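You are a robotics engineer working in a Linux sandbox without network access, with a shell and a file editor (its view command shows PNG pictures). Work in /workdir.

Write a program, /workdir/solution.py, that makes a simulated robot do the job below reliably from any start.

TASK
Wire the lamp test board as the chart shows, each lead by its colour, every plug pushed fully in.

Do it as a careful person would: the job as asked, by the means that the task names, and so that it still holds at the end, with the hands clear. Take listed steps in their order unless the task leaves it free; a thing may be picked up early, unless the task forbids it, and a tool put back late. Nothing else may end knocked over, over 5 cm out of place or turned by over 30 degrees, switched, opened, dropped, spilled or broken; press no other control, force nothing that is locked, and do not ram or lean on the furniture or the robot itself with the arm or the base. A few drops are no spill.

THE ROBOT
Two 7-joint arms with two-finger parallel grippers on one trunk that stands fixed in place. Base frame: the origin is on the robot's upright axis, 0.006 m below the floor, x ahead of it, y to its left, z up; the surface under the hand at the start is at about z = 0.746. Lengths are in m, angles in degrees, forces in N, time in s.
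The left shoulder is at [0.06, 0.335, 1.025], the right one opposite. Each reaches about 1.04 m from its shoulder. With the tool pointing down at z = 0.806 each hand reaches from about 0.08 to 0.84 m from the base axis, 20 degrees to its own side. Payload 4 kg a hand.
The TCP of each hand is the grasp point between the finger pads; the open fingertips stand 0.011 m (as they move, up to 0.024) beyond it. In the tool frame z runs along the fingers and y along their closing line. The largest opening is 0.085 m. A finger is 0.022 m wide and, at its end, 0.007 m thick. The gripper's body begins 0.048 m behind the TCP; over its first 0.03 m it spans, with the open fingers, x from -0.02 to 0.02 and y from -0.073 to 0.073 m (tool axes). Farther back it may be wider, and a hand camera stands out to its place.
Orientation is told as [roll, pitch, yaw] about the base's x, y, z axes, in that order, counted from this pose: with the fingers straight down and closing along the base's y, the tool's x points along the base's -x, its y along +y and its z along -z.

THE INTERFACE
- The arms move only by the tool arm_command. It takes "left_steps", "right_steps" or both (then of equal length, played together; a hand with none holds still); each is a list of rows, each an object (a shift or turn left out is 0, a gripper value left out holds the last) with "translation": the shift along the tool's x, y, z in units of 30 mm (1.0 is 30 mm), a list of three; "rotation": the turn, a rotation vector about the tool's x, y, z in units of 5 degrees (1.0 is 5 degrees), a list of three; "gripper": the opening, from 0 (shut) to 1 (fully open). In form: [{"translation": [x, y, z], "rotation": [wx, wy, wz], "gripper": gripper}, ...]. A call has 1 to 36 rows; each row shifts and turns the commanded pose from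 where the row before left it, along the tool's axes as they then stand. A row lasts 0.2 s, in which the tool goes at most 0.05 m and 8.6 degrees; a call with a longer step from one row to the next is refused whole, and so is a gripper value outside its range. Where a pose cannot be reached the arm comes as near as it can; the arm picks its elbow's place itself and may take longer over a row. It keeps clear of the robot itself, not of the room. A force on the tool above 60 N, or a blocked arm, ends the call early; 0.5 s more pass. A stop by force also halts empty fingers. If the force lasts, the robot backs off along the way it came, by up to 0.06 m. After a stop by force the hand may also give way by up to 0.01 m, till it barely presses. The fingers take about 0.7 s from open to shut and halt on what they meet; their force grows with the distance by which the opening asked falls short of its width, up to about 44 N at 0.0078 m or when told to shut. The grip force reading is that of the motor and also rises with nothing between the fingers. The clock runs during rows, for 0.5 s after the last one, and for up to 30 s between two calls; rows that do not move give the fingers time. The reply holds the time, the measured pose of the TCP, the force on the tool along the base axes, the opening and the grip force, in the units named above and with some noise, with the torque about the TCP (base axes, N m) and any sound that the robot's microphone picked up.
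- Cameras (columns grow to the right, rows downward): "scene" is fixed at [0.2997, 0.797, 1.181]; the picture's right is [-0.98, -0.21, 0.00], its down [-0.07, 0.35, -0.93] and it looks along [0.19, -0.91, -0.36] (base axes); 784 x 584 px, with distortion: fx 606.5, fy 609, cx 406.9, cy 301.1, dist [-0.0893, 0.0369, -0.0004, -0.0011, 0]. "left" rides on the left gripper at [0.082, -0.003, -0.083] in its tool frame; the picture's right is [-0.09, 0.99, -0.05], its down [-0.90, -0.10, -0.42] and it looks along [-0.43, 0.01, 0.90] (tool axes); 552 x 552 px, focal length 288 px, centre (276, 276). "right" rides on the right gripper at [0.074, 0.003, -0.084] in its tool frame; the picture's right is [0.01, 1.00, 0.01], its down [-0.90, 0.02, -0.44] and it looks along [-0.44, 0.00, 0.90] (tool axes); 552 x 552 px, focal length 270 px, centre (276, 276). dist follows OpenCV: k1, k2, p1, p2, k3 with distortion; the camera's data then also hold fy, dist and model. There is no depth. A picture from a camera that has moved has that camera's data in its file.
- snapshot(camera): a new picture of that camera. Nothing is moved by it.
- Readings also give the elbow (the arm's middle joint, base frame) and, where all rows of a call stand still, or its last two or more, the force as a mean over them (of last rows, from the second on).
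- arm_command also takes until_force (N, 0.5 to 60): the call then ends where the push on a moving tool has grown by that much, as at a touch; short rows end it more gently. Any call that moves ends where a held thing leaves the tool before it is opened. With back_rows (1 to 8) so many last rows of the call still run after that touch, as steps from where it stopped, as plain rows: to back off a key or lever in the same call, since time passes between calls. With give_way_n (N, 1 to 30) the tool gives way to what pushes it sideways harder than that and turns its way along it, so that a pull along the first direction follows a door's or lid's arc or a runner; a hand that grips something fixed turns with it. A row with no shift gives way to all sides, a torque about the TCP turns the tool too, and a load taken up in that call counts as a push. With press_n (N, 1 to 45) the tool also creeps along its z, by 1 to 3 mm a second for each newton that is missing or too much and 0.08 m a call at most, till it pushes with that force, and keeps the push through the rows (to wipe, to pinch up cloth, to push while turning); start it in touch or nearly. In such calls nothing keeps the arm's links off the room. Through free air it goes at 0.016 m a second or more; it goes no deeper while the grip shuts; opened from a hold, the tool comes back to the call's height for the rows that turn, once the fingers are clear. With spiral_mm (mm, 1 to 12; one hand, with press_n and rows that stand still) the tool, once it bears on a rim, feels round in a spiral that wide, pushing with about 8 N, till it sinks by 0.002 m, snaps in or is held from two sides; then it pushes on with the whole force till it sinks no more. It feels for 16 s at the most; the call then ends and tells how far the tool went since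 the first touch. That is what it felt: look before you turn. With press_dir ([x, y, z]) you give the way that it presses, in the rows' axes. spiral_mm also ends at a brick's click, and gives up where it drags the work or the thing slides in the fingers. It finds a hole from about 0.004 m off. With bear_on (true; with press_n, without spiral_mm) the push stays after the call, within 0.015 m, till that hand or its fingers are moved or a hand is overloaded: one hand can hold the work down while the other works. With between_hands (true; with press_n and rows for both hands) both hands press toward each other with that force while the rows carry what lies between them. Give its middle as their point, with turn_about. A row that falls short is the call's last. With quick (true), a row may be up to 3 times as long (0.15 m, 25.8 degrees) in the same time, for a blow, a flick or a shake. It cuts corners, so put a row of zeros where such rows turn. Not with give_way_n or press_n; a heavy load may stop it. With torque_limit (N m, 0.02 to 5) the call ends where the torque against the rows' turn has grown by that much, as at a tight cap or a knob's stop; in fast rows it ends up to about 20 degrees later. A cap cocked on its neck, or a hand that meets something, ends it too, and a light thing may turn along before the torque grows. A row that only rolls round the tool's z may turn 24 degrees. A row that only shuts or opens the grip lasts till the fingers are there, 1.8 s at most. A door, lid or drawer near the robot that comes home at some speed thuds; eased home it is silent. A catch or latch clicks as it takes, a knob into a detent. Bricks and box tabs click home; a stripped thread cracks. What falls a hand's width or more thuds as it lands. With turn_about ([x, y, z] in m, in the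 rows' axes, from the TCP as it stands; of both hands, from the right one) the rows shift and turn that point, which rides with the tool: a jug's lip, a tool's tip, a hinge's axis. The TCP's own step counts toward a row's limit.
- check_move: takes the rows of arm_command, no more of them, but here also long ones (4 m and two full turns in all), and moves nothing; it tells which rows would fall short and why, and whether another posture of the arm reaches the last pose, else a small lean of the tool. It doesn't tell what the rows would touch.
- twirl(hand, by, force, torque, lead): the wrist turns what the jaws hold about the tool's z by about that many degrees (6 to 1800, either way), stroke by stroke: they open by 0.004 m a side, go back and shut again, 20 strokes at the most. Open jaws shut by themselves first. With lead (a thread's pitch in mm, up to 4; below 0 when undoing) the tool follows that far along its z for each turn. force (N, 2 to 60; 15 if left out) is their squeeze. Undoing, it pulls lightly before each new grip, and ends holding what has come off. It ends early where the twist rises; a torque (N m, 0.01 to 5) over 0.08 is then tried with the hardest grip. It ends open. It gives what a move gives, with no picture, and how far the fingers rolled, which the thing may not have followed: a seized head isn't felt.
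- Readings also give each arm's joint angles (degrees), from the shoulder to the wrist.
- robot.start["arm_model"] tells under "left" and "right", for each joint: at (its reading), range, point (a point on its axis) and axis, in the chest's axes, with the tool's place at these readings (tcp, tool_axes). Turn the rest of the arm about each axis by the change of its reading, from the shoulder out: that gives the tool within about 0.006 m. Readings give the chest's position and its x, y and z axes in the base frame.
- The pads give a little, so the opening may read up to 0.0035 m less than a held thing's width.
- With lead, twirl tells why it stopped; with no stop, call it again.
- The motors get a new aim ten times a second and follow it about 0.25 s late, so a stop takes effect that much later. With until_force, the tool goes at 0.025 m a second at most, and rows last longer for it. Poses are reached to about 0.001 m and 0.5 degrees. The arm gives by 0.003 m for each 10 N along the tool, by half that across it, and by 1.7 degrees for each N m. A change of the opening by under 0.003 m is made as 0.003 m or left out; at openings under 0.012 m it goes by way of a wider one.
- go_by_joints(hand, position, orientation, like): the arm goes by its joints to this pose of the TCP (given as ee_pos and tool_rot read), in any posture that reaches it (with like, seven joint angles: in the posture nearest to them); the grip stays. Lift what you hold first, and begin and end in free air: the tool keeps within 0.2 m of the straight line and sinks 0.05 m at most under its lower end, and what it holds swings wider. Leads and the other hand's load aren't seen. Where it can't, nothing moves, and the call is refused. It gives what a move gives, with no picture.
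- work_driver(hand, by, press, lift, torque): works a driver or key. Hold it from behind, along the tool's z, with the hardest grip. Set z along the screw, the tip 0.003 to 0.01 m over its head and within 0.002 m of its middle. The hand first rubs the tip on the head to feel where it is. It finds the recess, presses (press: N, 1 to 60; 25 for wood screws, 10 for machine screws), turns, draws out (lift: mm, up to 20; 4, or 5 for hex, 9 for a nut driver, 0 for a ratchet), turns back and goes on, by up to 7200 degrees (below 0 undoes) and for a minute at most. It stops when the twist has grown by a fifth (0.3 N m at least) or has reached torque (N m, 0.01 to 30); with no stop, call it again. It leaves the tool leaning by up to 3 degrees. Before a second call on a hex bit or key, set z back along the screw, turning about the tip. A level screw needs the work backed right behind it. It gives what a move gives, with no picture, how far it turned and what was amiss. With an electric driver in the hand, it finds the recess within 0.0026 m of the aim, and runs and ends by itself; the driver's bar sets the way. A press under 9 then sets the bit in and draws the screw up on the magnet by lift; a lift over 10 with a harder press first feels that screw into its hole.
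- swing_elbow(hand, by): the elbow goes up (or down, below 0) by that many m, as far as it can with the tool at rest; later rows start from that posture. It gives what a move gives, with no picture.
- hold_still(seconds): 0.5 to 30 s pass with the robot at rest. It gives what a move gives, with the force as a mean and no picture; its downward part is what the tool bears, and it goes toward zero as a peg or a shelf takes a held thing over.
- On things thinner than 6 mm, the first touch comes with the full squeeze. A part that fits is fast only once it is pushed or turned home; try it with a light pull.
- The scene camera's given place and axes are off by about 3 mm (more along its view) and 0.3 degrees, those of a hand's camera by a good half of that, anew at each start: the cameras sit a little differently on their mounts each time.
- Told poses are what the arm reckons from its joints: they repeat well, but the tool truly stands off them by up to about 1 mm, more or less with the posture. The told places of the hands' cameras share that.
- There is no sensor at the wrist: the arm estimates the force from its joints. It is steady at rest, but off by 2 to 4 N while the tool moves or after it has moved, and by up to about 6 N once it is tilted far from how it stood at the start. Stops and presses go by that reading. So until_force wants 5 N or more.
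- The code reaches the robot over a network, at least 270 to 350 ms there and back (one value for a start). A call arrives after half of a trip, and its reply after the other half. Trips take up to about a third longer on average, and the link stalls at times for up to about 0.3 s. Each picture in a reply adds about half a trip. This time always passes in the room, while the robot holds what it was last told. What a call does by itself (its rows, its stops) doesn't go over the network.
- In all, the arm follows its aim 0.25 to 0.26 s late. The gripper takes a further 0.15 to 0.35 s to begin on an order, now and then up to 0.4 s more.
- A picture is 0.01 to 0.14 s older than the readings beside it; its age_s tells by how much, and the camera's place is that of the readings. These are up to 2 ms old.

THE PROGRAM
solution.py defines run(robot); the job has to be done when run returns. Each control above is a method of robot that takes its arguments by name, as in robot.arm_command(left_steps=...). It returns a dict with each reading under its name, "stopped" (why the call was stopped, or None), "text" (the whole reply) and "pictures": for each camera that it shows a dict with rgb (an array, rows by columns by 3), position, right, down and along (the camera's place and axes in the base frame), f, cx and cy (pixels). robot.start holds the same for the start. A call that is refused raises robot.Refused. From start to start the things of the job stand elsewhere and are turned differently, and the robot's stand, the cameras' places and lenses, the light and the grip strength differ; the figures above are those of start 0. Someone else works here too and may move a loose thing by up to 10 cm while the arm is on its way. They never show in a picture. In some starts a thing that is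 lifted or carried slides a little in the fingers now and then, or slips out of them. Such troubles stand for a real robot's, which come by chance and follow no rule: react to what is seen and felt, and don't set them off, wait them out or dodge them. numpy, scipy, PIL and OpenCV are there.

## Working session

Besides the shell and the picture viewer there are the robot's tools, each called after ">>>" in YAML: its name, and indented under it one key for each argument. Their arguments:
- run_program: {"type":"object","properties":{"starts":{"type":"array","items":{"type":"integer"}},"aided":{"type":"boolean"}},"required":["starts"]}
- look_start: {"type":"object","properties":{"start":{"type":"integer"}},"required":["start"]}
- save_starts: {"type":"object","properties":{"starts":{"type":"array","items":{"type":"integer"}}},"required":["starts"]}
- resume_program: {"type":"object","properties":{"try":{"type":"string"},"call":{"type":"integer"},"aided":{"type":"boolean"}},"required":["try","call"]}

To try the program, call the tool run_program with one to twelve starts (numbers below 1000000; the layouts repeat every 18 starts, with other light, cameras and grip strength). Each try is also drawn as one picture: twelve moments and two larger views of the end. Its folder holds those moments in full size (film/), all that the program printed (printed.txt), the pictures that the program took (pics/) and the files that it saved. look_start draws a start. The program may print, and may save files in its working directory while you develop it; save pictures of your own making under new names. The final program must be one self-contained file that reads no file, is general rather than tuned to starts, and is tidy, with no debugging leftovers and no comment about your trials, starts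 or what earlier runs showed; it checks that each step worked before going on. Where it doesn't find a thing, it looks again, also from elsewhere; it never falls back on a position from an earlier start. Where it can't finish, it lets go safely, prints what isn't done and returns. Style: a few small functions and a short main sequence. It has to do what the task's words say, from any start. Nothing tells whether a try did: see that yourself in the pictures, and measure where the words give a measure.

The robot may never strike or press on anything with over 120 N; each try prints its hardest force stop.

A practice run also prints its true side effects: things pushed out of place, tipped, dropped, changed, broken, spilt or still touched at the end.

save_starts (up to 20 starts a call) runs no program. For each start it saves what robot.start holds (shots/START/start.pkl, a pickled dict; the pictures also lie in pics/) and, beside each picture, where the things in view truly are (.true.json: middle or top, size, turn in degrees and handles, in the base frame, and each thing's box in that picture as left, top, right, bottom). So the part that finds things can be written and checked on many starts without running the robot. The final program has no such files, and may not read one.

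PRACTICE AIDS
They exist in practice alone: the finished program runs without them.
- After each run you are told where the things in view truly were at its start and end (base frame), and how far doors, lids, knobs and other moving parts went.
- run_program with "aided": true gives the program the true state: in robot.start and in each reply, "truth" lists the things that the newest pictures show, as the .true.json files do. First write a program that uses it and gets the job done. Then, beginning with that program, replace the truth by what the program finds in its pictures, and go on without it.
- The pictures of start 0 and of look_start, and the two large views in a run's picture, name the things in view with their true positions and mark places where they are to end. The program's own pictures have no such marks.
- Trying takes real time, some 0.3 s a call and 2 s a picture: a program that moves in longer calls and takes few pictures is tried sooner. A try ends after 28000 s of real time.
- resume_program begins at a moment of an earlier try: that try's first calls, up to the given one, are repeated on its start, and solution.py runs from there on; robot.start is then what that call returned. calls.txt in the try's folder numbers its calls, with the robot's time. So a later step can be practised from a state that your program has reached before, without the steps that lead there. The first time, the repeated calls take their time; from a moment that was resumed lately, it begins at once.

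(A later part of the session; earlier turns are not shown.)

View /workdir/v/a.png

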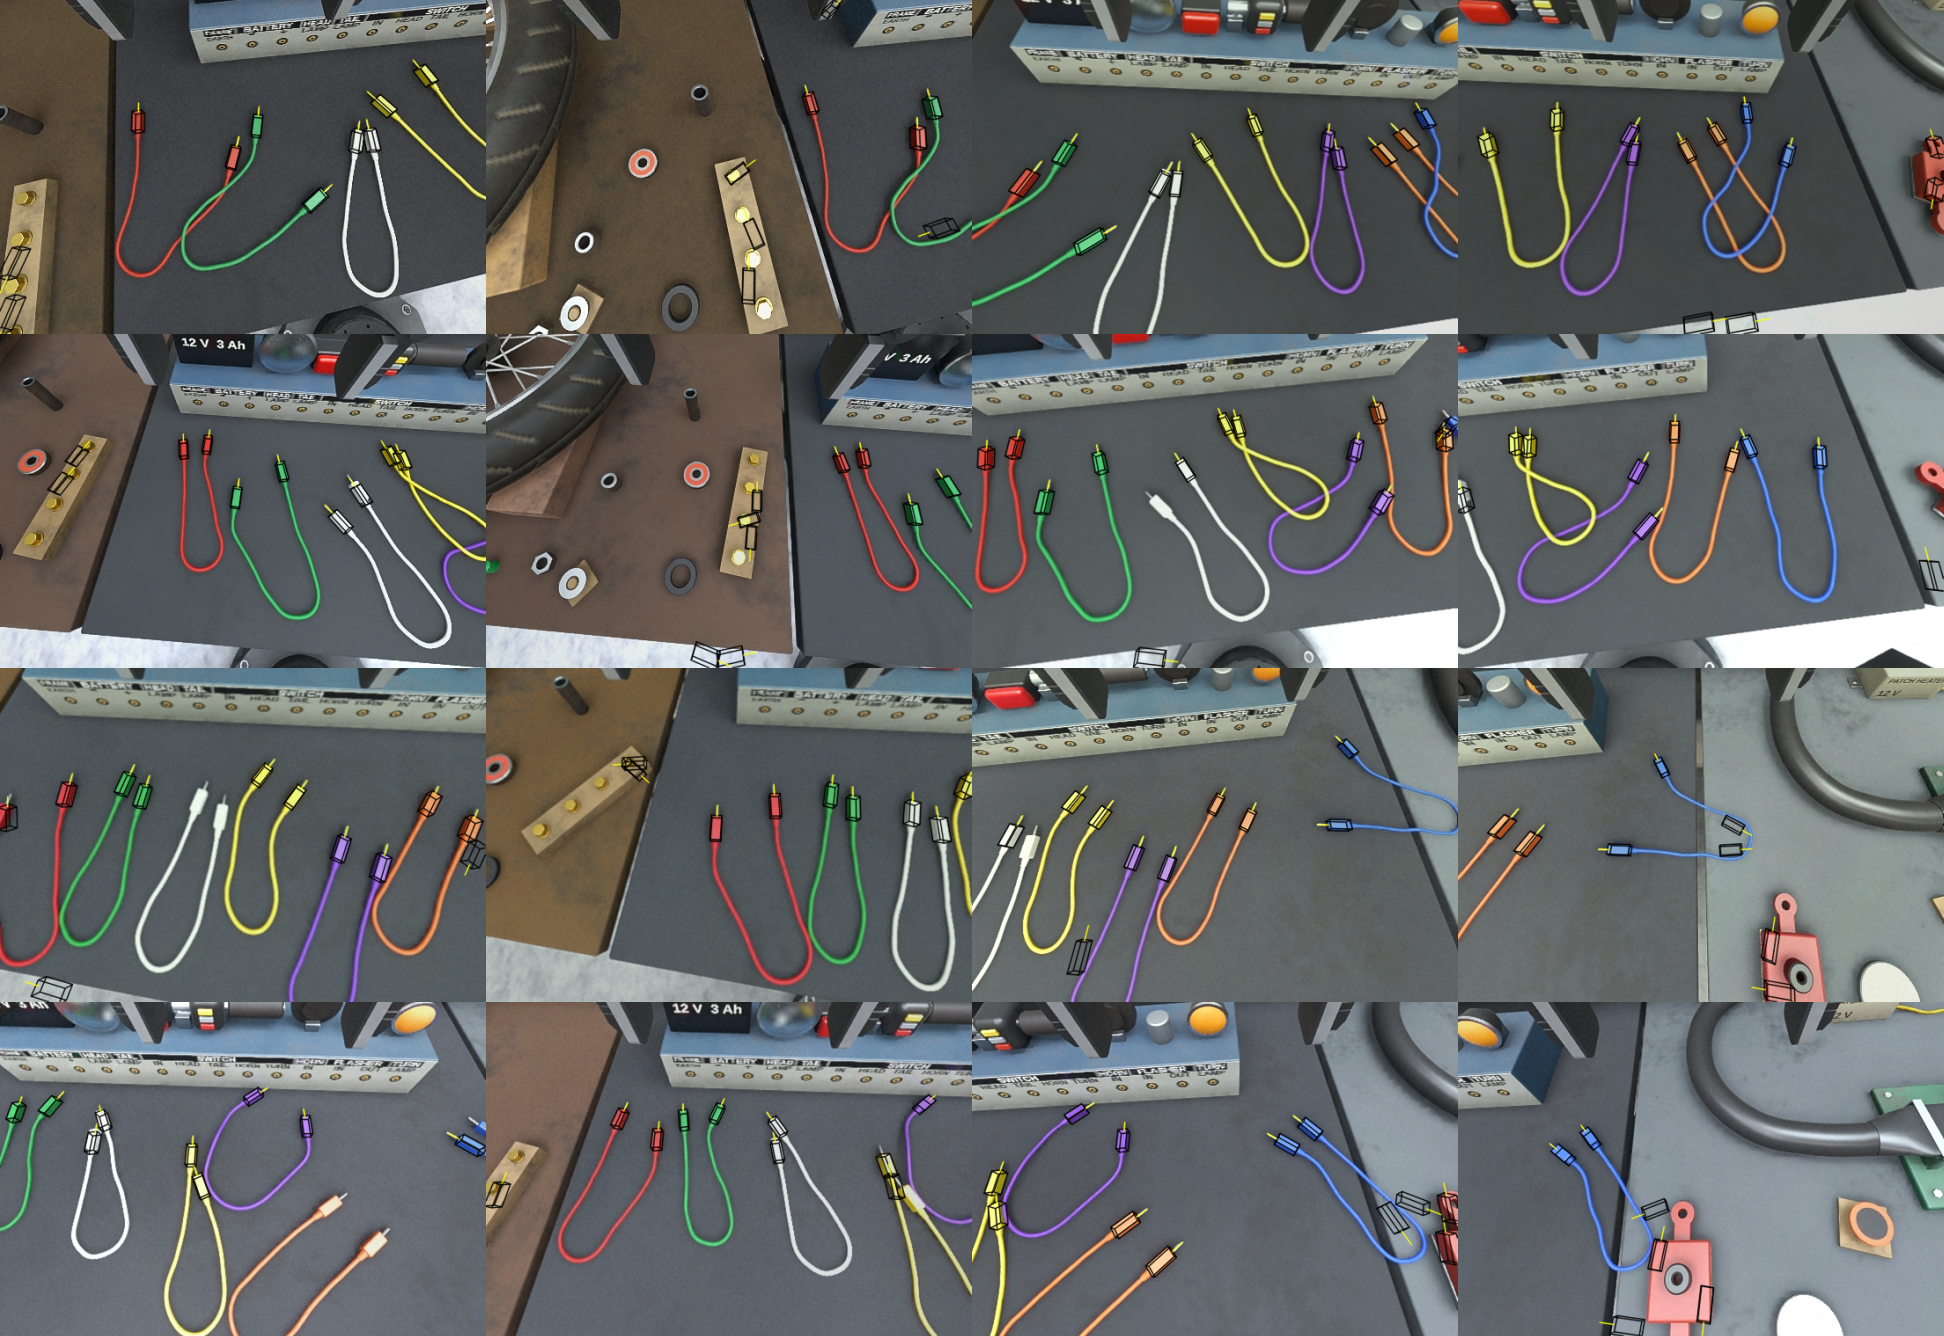

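```bash
cd /workdir && ls -la . src runs && cat src/a_head.py
```

```text
.:
total 76
drwxr-xr-x  8 agent agent  4096 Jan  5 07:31 .
drwxr-xr-x 22 root  root   4096 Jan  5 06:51 ..
-rw-r--r--  1 agent agent  1172 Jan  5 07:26 kin.py
-rw-r--r--  1 agent agent   621 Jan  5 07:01 mont.py
-rw-r--r--  1 agent agent  1481 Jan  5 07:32 off.py
drwxr-xr-x  2 agent agent  4096 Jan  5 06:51 pics
-rw-r--r--  1 agent agent  1312 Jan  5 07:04 probe_base.py
drwxr-xr-x 18 agent agent  4096 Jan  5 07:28 runs
drwxr-xr-x 40 agent agent  4096 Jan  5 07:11 shots
-rw-r--r--  1 agent agent 14952 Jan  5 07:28 solution.py
drwxr-xr-x  2 agent agent  4096 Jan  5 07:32 src
drwxr-xr-x  3 agent agent  4096 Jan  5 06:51 start0
-rw-r--r--  1 agent agent  1119 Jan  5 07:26 t_sock.py
-rw-r--r--  1 agent agent  1207 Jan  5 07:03 u.py
drwxr-xr-x  2 agent agent  4096 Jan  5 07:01 v

runs:
total 72
drwxr-xr-x 18 agent agent 4096 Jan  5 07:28 .
drwxr-xr-x  8 agent agent 4096 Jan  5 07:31 ..
drwxr-xr-x  4 agent agent 4096 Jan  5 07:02 002_start0
drwxr-xr-x  4 agent agent 4096 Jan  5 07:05 003_start0
drwxr-xr-x  4 agent agent 4096 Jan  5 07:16 005_start0
drwxr-xr-x  4 agent agent 4096 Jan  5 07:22 006_start0
drwxr-xr-x  4 agent agent 4096 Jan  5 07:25 007_start1
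drwxr-xr-x  4 agent agent 4096 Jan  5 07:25 007_start10
drwxr-xr-x  4 agent agent 4096 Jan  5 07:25 007_start14
drwxr-xr-x  4 agent agent 4096 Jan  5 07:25 007_start17
drwxr-xr-x  4 agent agent 4096 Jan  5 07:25 007_start4
drwxr-xr-x  4 agent agent 4096 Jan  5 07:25 007_start5
drwxr-xr-x  4 agent agent 4096 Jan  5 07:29 008_start19
drwxr-xr-x  4 agent agent 4096 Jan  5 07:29 008_start22
drwxr-xr-x  4 agent agent 4096 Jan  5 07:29 008_start23
drwxr-xr-x  4 agent agent 4096 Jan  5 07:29 008_start27
drwxr-xr-x  4 agent agent 4096 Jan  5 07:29 008_start32
drwxr-xr-x  4 agent agent 4096 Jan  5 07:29 008_start35

src:
total 48
drwxr-xr-x 2 agent agent 4096 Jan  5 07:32 .
drwxr-xr-x 8 agent agent 4096 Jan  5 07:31 ..
-rw-r--r-- 1 agent agent 9256 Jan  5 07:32 a_head.py
-rw-r--r-- 1 agent agent 4922 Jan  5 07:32 b_board.py
-rw-r--r-- 1 agent agent 2462 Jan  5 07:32 c_chart.py
-rw-r--r-- 1 agent agent 5307 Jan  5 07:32 d_plugs.py
-rw-r--r-- 1 agent agent 1088 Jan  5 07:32 dev.py
-rw-r--r-- 1 agent agent  815 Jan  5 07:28 probe1.py
"""Wires the lamp test board as its chart shows.

The hand cameras find the row of sockets, read the chart and map the leads. Each plug is then
located in three pictures, taken where the fingers have room, measured in the hand and pushed
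home. A plug that can't be taken cleanly is first moved to a free spot.

Unless said otherwise, places are in the board's frame: the origin lies on the mat under the
middle of the socket row, x points into the board, y to the left and z up. Lengths are in m and
angles in degrees. A pose is a 4 x 4 matrix; a hand's pose is that of its fingertips.
"""
from functools import cached_property, lru_cache
from itertools import product

import cv2
import numpy as np
from scipy import ndimage
from scipy.optimize import least_squares
from scipy.spatial import cKDTree
from scipy.spatial.transform import Rotation

HUES = {"red": (335, 14), "orange": (14, 42), "yellow": (42, 85), "green": (100, 170),
        "blue": (195, 240), "purple": (248, 305)}
COLOURS = [*HUES, "white"]

# Nominal shapes of the board and the plugs; the measured socket spacing scales them.
SOCKETS = 14
SPACING = 0.0413
SOCKET_HEIGHT = 0.037
FACE_HEIGHT = 0.076
HALF_BOARD = 0.305
HALF_LENGTH = 0.0135
HALF_WIDTH = 0.006
PIN = 0.014
BOOT = 0.010
ROUNDING = 0.0015
CORD_RADIUS = 0.0023

# The robot.
FULL_OPENING = 0.085
FINGERTIP = 0.0238
HALF_FINGER = 0.011
WRIST = 0.333
OPEN_ROWS = 320
ELBOW_OUT = [-41, 34, -92, 107, 54, 68, 114]


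class Trouble(Exception):
    """A step did not work."""


# ---------------------------------------------------------------- geometry

def frame(place=(0, 0, 0), turn=np.eye(3)):
    pose = np.eye(4)
    pose[:3, :3], pose[:3, 3] = turn, place
    return pose


def heading(yaw, rise=0.0, roll=0.0):
    """Axes whose x points toward yaw and rises by rise; takes arrays too."""
    angles = np.stack(np.broadcast_arrays(roll, np.negative(rise), yaw), -1)
    return Rotation.from_euler("xyz", angles, degrees=True).as_matrix()


def hand_pose(place, lean, yaw=0.0, roll=0.0):
    """Fingers down, with their tips swung toward yaw by lean."""
    return frame(place, heading(yaw, lean, roll) * [-1, 1, -1])


def shifted(pose, shift):
    return frame(shift) @ pose


def out_of(pose, points):
    return np.asarray(points) @ pose[:3, :3].T + pose[:3, 3]


def into(pose, points):
    return (np.asarray(points) - pose[:3, 3]) @ pose[:3, :3]


def unit(vectors):
    return vectors / (np.linalg.norm(vectors, axis=-1, keepdims=True) + 1e-12)


def grid(*axes):
    return np.stack(np.meshgrid(*axes, indexing="ij"), -1)


def ramp(value, zero, one):
    return np.clip((value - zero) / (one - zero), 0, 1)


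class Picture:
    """A hand camera's picture, and the camera's pose in the frame that it is used in."""

    def __init__(self, data):
        self.rgb = data["rgb"].astype(np.float32)
        self.focal = data["f"]
        self.centre = np.array([data["cx"], data["cy"]]) - 0.5
        axes = np.column_stack([data["right"], data["down"], data["along"]])
        self.told = self.pose = frame(data["position"], Rotation.from_matrix(axes).as_matrix())

    def project(self, points):
        local = into(self.pose, points)
        return local[..., :2] / np.maximum(local[..., 2:], 1e-3) * self.focal + self.centre

    def meet(self, pixels, axis, level):
        """Where the pixels' rays meet the plane on which that coordinate has that level."""
        flat = (pixels - self.centre) / self.focal
        rays = flat @ self.pose[:3, :2].T + self.pose[:3, 2]
        eye = self.pose[:3, 3]
        return eye + rays * ((level - eye[axis]) / (rays[..., axis, None] + 1e-12))

    def sample(self, layer, points, order=1, outside=0):
        pixels = self.project(points)
        return ndimage.map_coordinates(layer, [pixels[..., 1], pixels[..., 0]], order=order, cval=outside)

    @cached_property
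    def levelled(self):
        """The picture in units of its prevailing grey, which takes out exposure and colour cast."""
        pixels = self.rgb[:OPEN_ROWS:4, ::4].reshape(-1, 3)
        tint = np.ptp(pixels, axis=1) / (pixels.max(1) + 1)
        grey = np.median(pixels[tint <= max(0.2, np.percentile(tint, 25))], axis=0)
        return cv2.GaussianBlur(self.rgb, (0, 0), 0.6) / (grey + 1)

    @cached_property
    def tints(self):
        """For each lead colour, how strongly each pixel shows it."""
        hue, saturation, value = cv2.split(cv2.cvtColor(self.levelled, cv2.COLOR_RGB2HSV))
        strength = saturation * value * ramp(saturation, 0.15, 0.25)
        tints = {name: strength * ((hue - low) % 360 < (high - low) % 360) for name, (low, high) in HUES.items()}
        return {**tints, "white": self.levelled.min(2) * ramp(saturation, 0.3, 0.18)}

    @cached_property
    def layers(self):
        """The tints of narrow things alone, from 0 to 1."""
        wide = np.ones((65, 65), np.uint8)
        return {name: ramp(cv2.morphologyEx(tint, cv2.MORPH_TOPHAT, wide), 0.15, 1.4)
                for name, tint in self.tints.items()}

    @cached_property
    def labels(self):
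        """For each pixel the index of its lead colour, or -1."""
        layers = np.stack([self.layers[name] for name in COLOURS])
        return np.where(layers.max(0) > 0.33, layers.argmax(0), -1)


# ---------------------------------------------------------------- the hands

class Hand:
    """An arm with its gripper and camera. Until the board is found, it works in the base frame."""

    def __init__(self, robot, name):
        self.robot, self.name = robot, name
        self.side = 1 if name == "left" else -1
        self.reply = robot.start
        self.board = np.eye(4)
        self.mount_error = np.eye(4)
        self.aim = self.tcp()

    def read(self, what):
        return np.array(self.reply[f"{self.name}_{what}"])

    def tcp(self):
        roll, pitch, yaw = self.read("tool_rot")
        return hand_pose(self.read("ee_pos"), -pitch, yaw, roll)

    def pose(self):
        return np.linalg.inv(self.board) @ self.tcp() @ frame([0, 0, FINGERTIP])

    def rows(self, poses, step):
        """Rows that lead through the poses, and the TCP's pose after them."""
        rows, now = [], self.aim
        for pose in poses:
            goal = self.board @ pose @ frame([0, 0, -FINGERTIP])
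            shift = goal[:3, 3] - now[:3, 3]
            turn = Rotation.from_matrix(now[:3, :3].T @ goal[:3, :3]).as_rotvec(degrees=True)
            count = int(max(np.linalg.norm(shift) / step, np.linalg.norm(turn) / 7)) + 1
            for i in range(count):
                axes = now[:3, :3] @ Rotation.from_rotvec(turn * i / count, degrees=True).as_matrix()
                rows.append({"translation": (shift @ axes / count / 0.03).tolist(),
                             "rotation": (turn / count / 5).tolist()})
            now = goal
        return rows, now

    def command(self, rows, **options):
        self.reply = self.robot.arm_command(**{f"{self.name}_steps": rows}, **options)

    def move(self, *poses, step=0.04, opening=None, **options):
        """Goes through the poses; tells whether it came to the last one."""
        rows, goal = self.rows(poses, step)
        if opening is not None:
            rows[0]["gripper"] = opening / FULL_OPENING
        for first in range(0, len(rows), 36):
            self.command(rows[first:first + 36], **options)
            if self.reply["stopped"]:
                break
        miss = np.linalg.inv(goal) @ self.tcp()
        turn = Rotation.from_matrix(miss[:3, :3]).as_rotvec()
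        arrived = (not self.reply["stopped"] and np.linalg.norm(miss[:3, 3]) < 0.004
                   and np.linalg.norm(turn) < 0.06)
        # The joints stick a little, so the reading corrects the reckoned aim only in part.
        share = 0.3 if arrived else 1.0
        self.aim = goal @ frame(miss[:3, 3] * share, Rotation.from_rotvec(turn * share).as_matrix())
        return arrived

    def go(self, *poses, **options):
        if not self.move(*poses, **options):
            raise Trouble(f"the {self.name} hand did not arrive")

    def grip(self, opening):
        self.command([{"gripper": opening / FULL_OPENING}])
        return float(self.read("gripper_width"))

    def unwind(self):
        """Takes the elbow-out posture, in which the wrist can turn far both ways."""
        self.reply = self.robot.go_by_joints(hand=self.name, position=[0.46, 0.26 * self.side, 1.08],
                                             orientation=[0, -20, 0], like=ELBOW_OUT)
        self.aim = self.tcp()

    def park(self):
        rest = np.linalg.inv(self.board) @ hand_pose([0.43, 0.48 * self.side, 1.04], 20, 30 * self.side)
        if np.linalg.norm(rest[:3, 3] - self.pose()[:3, 3]) > 0.02:
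            self.move(self.risen(0.2), rest)

    def risen(self, height):
        """The present pose, drawn away from the board and up to at least that height."""
        x, _, z = self.pose()[:3, 3]
        climb = max(height - z, 0)
        return shifted(self.pose(), [-np.clip(x + 0.07, 0, climb / 2), 0, climb])

    def look(self):
        picture = Picture(self.robot.snapshot(camera=self.name)["pictures"][self.name])
        picture.pose = np.linalg.inv(self.board) @ picture.told @ self.mount_error
        return picture
```

```bash
cd /workdir && cat src/b_board.py src/c_chart.py src/d_plugs.py
```

```text
# ---------------------------------------------------------------- the board

def socket_spots(picture):
    """Pixels at the middles of round, brassy spots on a pale ground."""
    rgb = cv2.GaussianBlur(picture.rgb, (0, 0), 0.7)
    spots = []
    for size in (41, 25, 15):
        disc = cv2.getStructuringElement(cv2.MORPH_ELLIPSE, (size, size))
        ground = cv2.morphologyEx(rgb, cv2.MORPH_CLOSE, disc)
        shade = rgb / (ground + 1)
        count, blobs, boxes, middles = cv2.connectedComponentsWithStats(np.uint8(shade[..., 2] < 0.72))
        for i in range(1, count):
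            x, y, w, h, area = boxes[i]
            if not (size / 3 < w <= size and 0.35 * w < h < 1.6 * w and area > 0.5 * w * h):
                continue
            inside = shade[y:y + h, x:x + w][blobs[y:y + h, x:x + w] == i]
            around = ground[y + h // 2, x + w // 2]
            brassy = np.percentile(inside[:, 0] - inside[:, 2], 80) > 0.15
            whole = min(x, y) > 0 and max(x + w, y + h) < len(rgb)
            new = all(np.linalg.norm(middles[i] - spot) > 4 for spot in spots)
            if brassy and whole and new and around.min() > 0.7 * around.max():
                spots.append(middles[i])
    return np.reshape(spots, (-1, 2))


def socket_places(scale):
    across = ((SOCKETS - 1) / 2 - np.arange(SOCKETS)) * SPACING
    return grid([0.0], across, [SOCKET_HEIGHT]).reshape(-1, 3) * scale


def fit_row(views):
    """The board's pose in the base frame and its scale, if the views show the whole row."""
    best, found = 0, None
    for level in np.arange(0.75, 0.815, 0.003):
        points = np.vstack([picture.meet(spots, 2, level) for picture, spots in views])
        for left, right in product(points, repeat=2):
            span = left - right
            scale = np.linalg.norm(span) / (SPACING * (SOCKETS - 1))
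            if not (0.88 < scale < 1.1 and span[1] > abs(span[0])):
                continue
            gaps = np.linalg.norm(np.linspace(left, right, SOCKETS)[:, None] - points, axis=2)
            score = ramp(gaps, 0.008, 0).sum()
            if (gaps.min(1) < 0.007).sum() >= SOCKETS - 2 and score > best:
                foot = (left + right) / 2 - [0, 0, SOCKET_HEIGHT * scale]
                best, found = score, (frame(foot, heading(np.degrees(np.arctan2(-span[0], span[1])))), scale)
    return found


def find_board(hands):
    views = []
    for place, lean, yaw in [([0.44, 0.17, 1.0], 28, 5), ([0.42, 0.28, 1.04], 24, 10),
                             ([0.48, 0.14, 0.97], 32, -15), ([0.44, 0.34, 0.98], 30, 0)]:
        for hand in hands:
            hand.move(hand_pose(np.multiply(place, [1, hand.side, 1]), lean, yaw * hand.side))
        for hand in hands:
            picture = hand.look()
            views.append((picture, socket_spots(picture)))
        found = fit_row(views[-4:])
        if found:
            return found
    raise Trouble("the row of sockets was not found")


def calibrate(hand, scale):
    """Fits the board's pose, as this arm reckons it, and its camera's mounting."""
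    middle = np.clip(into(hand.board, [0.55, 0.2 * hand.side, 0])[1], -0.17, 0.17)
    views = []
    for x, y, z, lean, yaw, roll in [(-0.10, 0, 0.15, 25, 0, 0), (-0.08, 0.05, 0.11, 25, -35, 0),
                                     (-0.05, 0, 0.12, 5, 0, -15), (-0.05, 0, 0.08, 22, 0, 0),
                                     (-0.07, 0, 0.08, 42, 0, 0), (-0.08, -0.05, 0.11, 25, 35, 0)]:
        hand.move(hand_pose([x, middle + y * hand.side, z], lean, yaw * hand.side, roll * hand.side))
        picture = hand.look()
        views.append((picture, socket_spots(picture)))

    def model(change):
        return (hand.board @ frame(change[:3], heading(np.degrees(change[3]))), scale + change[4],
                frame(change[5:8], Rotation.from_rotvec(change[8:]).as_matrix()))

    def misses(change):
        """For each spot, its way in pixels to the nearest socket of the model."""
        board, size, mount_error = model(change)
        ways = []
        for picture, spots in views:
            picture.pose = np.linalg.inv(board) @ picture.told @ mount_error
            sockets = picture.project(socket_places(size))
            ways.append(sockets[cKDTree(sockets).query(spots)[1]] - spots)
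        return np.vstack(ways)

    change = np.zeros(11)
    for limit in (25, 5, 2):
        near = np.linalg.norm(misses(change), axis=1) < limit
        change = least_squares(lambda c: np.r_[misses(c)[near].ravel(), c[5:8] / 0.003, c[8:] / 0.005],
                               change, loss="soft_l1", x_scale=0.001).x
    if near.sum() < 15:
        raise Trouble("too few sockets were seen from close by")
    log("calib", hand.name, near.sum(), len(near), misses(change)[near].std().round(2), (change * 1000).round(1), model(change)[0][:3, 3], round(model(change)[1], 4))
    hand.board, scale, hand.mount_error = model(change)
    return scale


# ---------------------------------------------------------------- the chart

def chart_order(picture):
    """The colours of the chart's terminals from left to right, or None if they can't be read.

    The topmost cut that crosses two wires of every strong colour lies just under the terminals.
    The wires are evenly spaced there, and the white ones fill the two gaps.
    """
    across = np.arange(0.4, -0.4, -0.001)
    votes = {}
    for height, slope in product(np.arange(0.5, 0.15, -0.003), (-0.08, 0, 0.08)):
        cut = np.column_stack([np.full_like(across, 0.25), across, height + slope * across])
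        labels = picture.sample(picture.labels, cut, order=0, outside=-1)
        wires = []
        for index, name in enumerate(HUES):
            runs = ndimage.find_objects(ndimage.label(labels == index)[0])
            wires += [((run.start + run.stop) / 2, name) for run, in runs if 3 <= run.stop - run.start < 25]
        wires.sort()
        if sorted(name for _, name in wires) != sorted(2 * list(HUES)):
            continue
        places = np.array([place for place, _ in wires])
        spacing = np.median(np.diff(places))
        steps = np.diff(places) / spacing
        slots = np.r_[0, np.cumsum(np.round(steps))].astype(int)
        if np.abs(steps - np.round(steps)).max() > 0.3 or steps.min() < 0.5 or slots[-1] >= SOCKETS:
            continue
        white = picture.sample(picture.tints["white"], cut)
        along = np.polyfit(slots, places, 2)
        orders = []
        for first in range(slots[-1] - SOCKETS + 1, 1):
            row = range(first, first + SOCKETS)
            gaps = np.polyval(along, np.setdiff1d(row, slots))
            named = dict(zip(slots, (name for _, name in wires)))
            orders.append((np.interp(gaps, np.arange(len(white)), white).sum(),
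                           tuple(named.get(slot, "white") for slot in row)))
        order = max(orders)[1]
        votes[order] = votes.get(order, 0) + 1
    return max(votes, key=votes.get) if votes and max(votes.values()) >= 3 else None


def read_chart(hand):
    for place, lean, yaw in [([-0.04, -0.02, 0.36], 66, 0), ([-0.07, -0.02, 0.39], 66, -10),
                             ([-0.07, 0.02, 0.39], 66, 10), ([-0.02, 0, 0.33], 72, 0)]:
        hand.move(hand.risen(0.2), hand_pose(place, lean, yaw))
        order = chart_order(hand.look())
        if order:
            return order
    raise Trouble("the chart could not be read")


# ---------------------------------------------------------------- seeing plugs and cords

@lru_cache
def body_edges():
    """Points along the edges of a plug's body, inside their rounding, and the faces that meet there."""
    half = np.array([HALF_LENGTH, HALF_WIDTH, HALF_WIDTH]) - ROUNDING
    edges = []
    for axis, count in enumerate((5, 3, 3)):
        along, first, second = np.roll(np.eye(3), -axis, axis=0)
        for a, b, share in product((-1, 1), (-1, 1), np.linspace(-0.85, 0.85, count)):
            edges.append([(share * along + a * first + b * second) * half, a * first, b * second])
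    return np.array(edges).transpose(1, 0, 2)


def plug_pose(plug):
    """A plug is told by the middle of its body and the yaw, rise and roll of its pin."""
    return frame(plug[:3], heading(*plug[3:]))


def plug_match(picture, layer, plugs, scale, margin):
    """How well the outline of each of these plugs fits a colour layer of the picture."""
    places, axes = plugs[:, :3], heading(*plugs[:, 3:].T)
    sight = unit(np.einsum("ni,nij->nj", picture.pose[:3, 3] - places, axes))

    def seen(local, source=layer):
        return picture.sample(source, places[:, None] + scale * local @ axes.transpose(0, 2, 1))

    core, first, second = body_edges()
    a, b = (sight @ first.T)[..., None], (sight @ second.T)[..., None]
    outward = unit(first * abs(b) + second * abs(a))
    on_rim = (a * b < 0)[..., 0]
    inner, outer = seen(core + outward * (ROUNDING - margin)), seen(core + outward * (ROUNDING + margin))
    body = ((inner - 0.8 * outer) * on_rim).sum(1) / np.maximum(on_rim.sum(1), 1)

    aside = unit(np.cross(sight, [1, 0, 0]))[:, None]

    def rod(stations, radii, source):
        middle, radii = np.outer(stations, [1, 0, 0]), np.reshape(radii, (-1, 1))
        return sum(seen(middle + side * aside * np.maximum(radii - margin, 0), source)
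                   - seen(middle + side * aside * (radii + margin), source) for side in (-1, 1)).mean(1) / 2

    boot = rod(-HALF_LENGTH - np.array([0.005, 0.009, 0.014]), [0.0033, 0.0029, CORD_RADIUS], layer)
    pin = rod(HALF_LENGTH + np.array([0.008, 0.012]), [0.0018] * 2, picture.layers["white"])
    beyond = rod(HALF_LENGTH + PIN + np.array([0.004, 0.008]), [CORD_RADIUS] * 2, layer)
    return body + 0.35 * boot + 0.15 * pin - 0.2 * np.maximum(beyond, 0)


def climb(score, start, spread, rounds=10):
    """Maximises the score of a plug by a random search that narrows."""
    random = np.random.default_rng(0)
    best, spread = np.array(start, float), np.array(spread, float)
    for _ in range(rounds):
        tried = np.vstack([best, best + spread * random.normal(size=(200, len(best)))])
        elite = tried[np.argsort(-score(tried))[:12]]
        best, spread = elite[:4].mean(0), 0.4 * spread + 0.5 * elite.std(0)
    return score(best[None])[0], best


def overlapping(plug, places):
    return (np.abs(into(plug_pose(plug), places)) < [0.02, 0.008, 0.009]).all(-1)


def find_plugs(pictures, colour, seeds, scale):
    """The two likeliest plugs of a colour around the seeds. In a single picture they count as lying flat."""
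    if not len(seeds):
        return []

    def score(plugs, margin=0.0013):
        match = np.mean([plug_match(p, p.layers[colour], plugs, scale, margin) for p in pictures], axis=0)
        lowest = plugs[:, 2] - HALF_WIDTH - HALF_LENGTH * np.abs(np.sin(np.radians(plugs[:, 4])))
        return match - 0.001 * np.abs(plugs[:, 4:]).sum(1) - ramp(lowest, -0.002, -0.02)

    seeds = seeds[np.random.default_rng(0).permutation(len(seeds))[:260]]
    tried = np.array([[*seed, yaw, 0, 0] for seed in seeds for yaw in range(-180, 180, 15)])
    tried = tried[np.argsort(-score(tried, 0.0025))]
    spread = np.array([0.002, 0.002, 0.003, 8, 12, 10]) * (1 if len(pictures) > 1 else [1, 1, 0, 1, 0, 0])
    fits = []
    while len(tried) and len(fits) < 6:
        fits.append(climb(score, tried[0], spread))
        turned = np.abs((tried[:, 3] - tried[0, 3] + 180) % 360 - 180) > 40
        tried = tried[turned | ~(overlapping(tried[0], tried[:, :3]) | overlapping(fits[-1][1], tried[:, :3]))]
    plugs = []
    for quality, plug in sorted(fits, key=lambda fit: -fit[0]):
        strength = max(p.sample(p.layers[colour], plug[None, :3])[0] for p in pictures)
        if quality > 0.42 * max(strength, 0.6) and not any(overlapping(other, plug[:3]) for other in plugs):
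            plugs.append(plug)
            log("  plug", colour, round(quality, 2), round(strength, 2), (plug * [1e3, 1e3, 1e3, 1, 1, 1]).round(1))
    return plugs[:2]


def carve(pictures, points):
    """The lead colour's index at each point, or -1. Near the mat, one picture may show it hidden."""
    labels = np.sort([p.sample(p.labels, points, order=0, outside=-1) for p in pictures], axis=0)
    middle = labels[len(labels) // 2]
    agreeing = (labels == middle).sum(0) + (points[..., 2] < 0.006)
    on_board = (points[..., 0] > -0.004) & (np.abs(points[..., 1]) < HALF_BOARD)
    return np.where((labels[0] >= 0) & (agreeing >= len(pictures)) & ~on_board, middle, -1)


def thick_places(points, labels, colour):
    """Those points of a grid where the colour is wider than a cord."""
    return points[ndimage.binary_erosion(labels == COLOURS.index(colour), np.ones((4, 4, 1)))] - [0.001, 0.001, 0]
```

```bash
cd /workdir && cat src/dev.py src/probe1.py off.py mont.py kin.py
```

```text
import pickle as _pk, time as _tm
np.set_printoptions(suppress=True, linewidth=200, precision=4)
_LOG = open("log.txt", "w"); _PICS = []; _STATE = {}
def log(*a):
    print(f"[p{len(_PICS)}]", *a, file=_LOG, flush=True)
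_look = Hand.look
def _dev_look(self):
    p = _look(self)
    _PICS.append(dict(hand=self.name, pose=p.pose, told=p.told, tip=self.pose(), board=self.board, mount=self.mount_error, width=float(self.read("gripper_width"))))
    p.index = len(_PICS) - 1
    _pk.dump((_PICS, _STATE), open("meta.pkl", "wb"))
    return p
Hand.look = _dev_look
_cmd = Hand.command
def _dev_cmd(self, rows, **o):
    _cmd(self, rows, **o)
    r = self.reply
    extra = [x for x in r["text"].split("\n") if not x.startswith(("left", "right", "chest", "time"))]
    log("   cmd", r["time_s"], self.name[0], len(rows), o or "", (self.pose()[:3, 3] * 1000).round(1), self.read("tool_rot"), "F", (self.read("ft_force") @ self.board[:3, :3]).round(0), "w", self.read("gripper_width"), "q", self.read("joint angles").round().astype(int), [e[:110] for e in extra] or "")
Hand.command = _dev_cmd
def run(robot):
    hands=[Hand(robot,n) for n in ("left","right")]
    for h in hands:
        h.unwind(); log(h.read("joint angles"), h.reply["time_s"])
    board,scale=find_board(hands)
    log(board[:3,3],np.degrees(np.arctan2(board[1,0],board[0,0])),scale)
    for h in hands: h.board=board
    for h,o in (hands,hands[::-1]):
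        o.park()
        _STATE['scale']=calibrate(h,scale)
        for y in (0.1,0.36):
            yy=into(h.board,[0.5,y*h.side,0])[1]
            h.move(h.risen(0.15),hand_pose([-0.12,yy,0.22],4)); h.look()
        if (board[1,3]>0)==(h.side>0):
            h.move(hand_pose([-0.03,0,0.36],65)); h.look()
            h.move(hand_pose([-0.12,0,0.22],4))
    log(robot.check_move(right_steps=[{"rotation":[0,0,-30]}]))
    log(robot.check_move(right_steps=[{"rotation":[0,0,3]}]))
import pickle, glob, json, sys, cv2, numpy as np
from mont import mont
import u
np.set_printoptions(suppress=True, linewidth=200, precision=4)
_STATE={}
for f in sorted(glob.glob('/workdir/src/[a-z]_*.py')): exec(compile(open(f).read(),f,'exec'))
def log(*a): print(*a)
class Run:
    def __init__(s,d):
        s.d=d if d.startswith('runs') else 'runs/'+d
        s.meta,s.state=pickle.load(open(s.d+'/meta.pkl','rb'))
        s.files=sorted([f for f in glob.glob(s.d+'/pics/*.png') if 'scene' not in f and '/000_' not in f],key=lambda f:int(f.split('/')[-1].split('_')[0]))
        s.scale=s.state.get('scale',1)
    def __len__(s): return len(s.meta)
    def __getitem__(s,i):
        p=Picture(u.load(s.files[i])); p.pose=s.meta[i]['pose']; p.meta=s.meta[i]; p.index=i; return p
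def bgr(p): return np.clip(p.rgb,0,255).astype(np.uint8)[:,:,::-1].copy()
def draw_plug(im,p,plug,scale,z=1,col=(255,0,255),off=(0,0)):
    P=plug_pose(plug);h=np.array([HALF_LENGTH,HALF_WIDTH,HALF_WIDTH])*scale
    def px(x): return tuple(np.round(((p.project(out_of(P,x))+0.5-off)*z-0.5)*16).astype(int).tolist())
    C=list(product((-1,1),repeat=3))
    for a in C:
        for b in C:
            if a<b and sum(i!=j for i,j in zip(a,b))==1: cv2.line(im,px(h*a),px(h*b),col,1,cv2.LINE_AA,4)
    cv2.line(im,px([h[0],0,0]),px([h[0]+PIN*scale,0,0]),(0,255,255),1,cv2.LINE_AA,4)
PAL=np.array([[0,0,255],[0,140,255],[0,255,255],[0,200,0],[255,100,0],[255,0,160],[255,255,255],[40,40,40]],np.uint8)
import sys, cv2, numpy as np
def mont(files,out,cols=3,scale=1.0):
    ims=[cv2.imread(f) if isinstance(f,str) else f for f in files]
    ims=[cv2.resize(i,None,fx=scale,fy=scale,interpolation=cv2.INTER_AREA if scale<1 else cv2.INTER_CUBIC) for i in ims]
    h=max(i.shape[0] for i in ims); w=max(i.shape[1] for i in ims)
    rows=(len(ims)+cols-1)//cols
    M=np.zeros((rows*h,cols*w,3),np.uint8)
    for k,i in enumerate(ims):
        M[k//cols*h:k//cols*h+i.shape[0],k%cols*w:k%cols*w+i.shape[1]]=i
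    cv2.imwrite(out,M)
if __name__=='__main__':
    mont(sys.argv[4:],sys.argv[1],int(sys.argv[2]),float(sys.argv[3]))
import pickle, numpy as np
from scipy.spatial.transform import Rotation as Rot
from scipy.optimize import least_squares
M=pickle.load(open('/workdir/shots/0/start.pkl','rb'))['arm_model']
R0=np.diag([-1.,1,-1])
def rot(r,p,y): return Rot.from_euler('xyz',[r,p,y],degrees=True).as_matrix()@R0
def fk(h,q):
    m=M[h];p=np.array(m['tcp']);R=np.array(m['tool_axes']).T;e=np.array(m['point'][3])
    for i in range(6,-1,-1):
        Q=Rot.from_rotvec(np.radians(q[i]-m['at'][i])*np.array(m['axis'][i])).as_matrix();c=np.array(m['point'][i])
        p=c+Q@(p-c);R=Q@R
        if i<3:e=c+Q@(e-c)
    return p+[0,0,1.025],R,e+[0,0,1.025]
def ik(h,p,R,q0):
    def f(q):
        a,B,_=fk(h,q);return np.r_[(a-p)*1000,Rot.from_matrix(B@R.T).as_rotvec()*300,(q-q0)*0.01]
    return least_squares(f,np.array(q0,float)).x
if __name__=='__main__':
    for h,s in(('left',1),('right',-1)):
        for p,r in(([0.48,0.22,1.02],(0,-20,0)),([0.45,0.17,1.0],(0,-30,5)),([0.56,0.1,0.8],(0,-25,0)),([0.45,0.3,0.77],(0,-25,-40)),([0.4,0.34,0.77],(0,-20,10))):
            q=ik(h,np.array(p)*[1,s,1],rot(r[0],r[1],r[2]*s),[-35,40,-80,110,60,55,100]);print(h,p,r,q.round(),fk(h,q)[2].round(2))
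```

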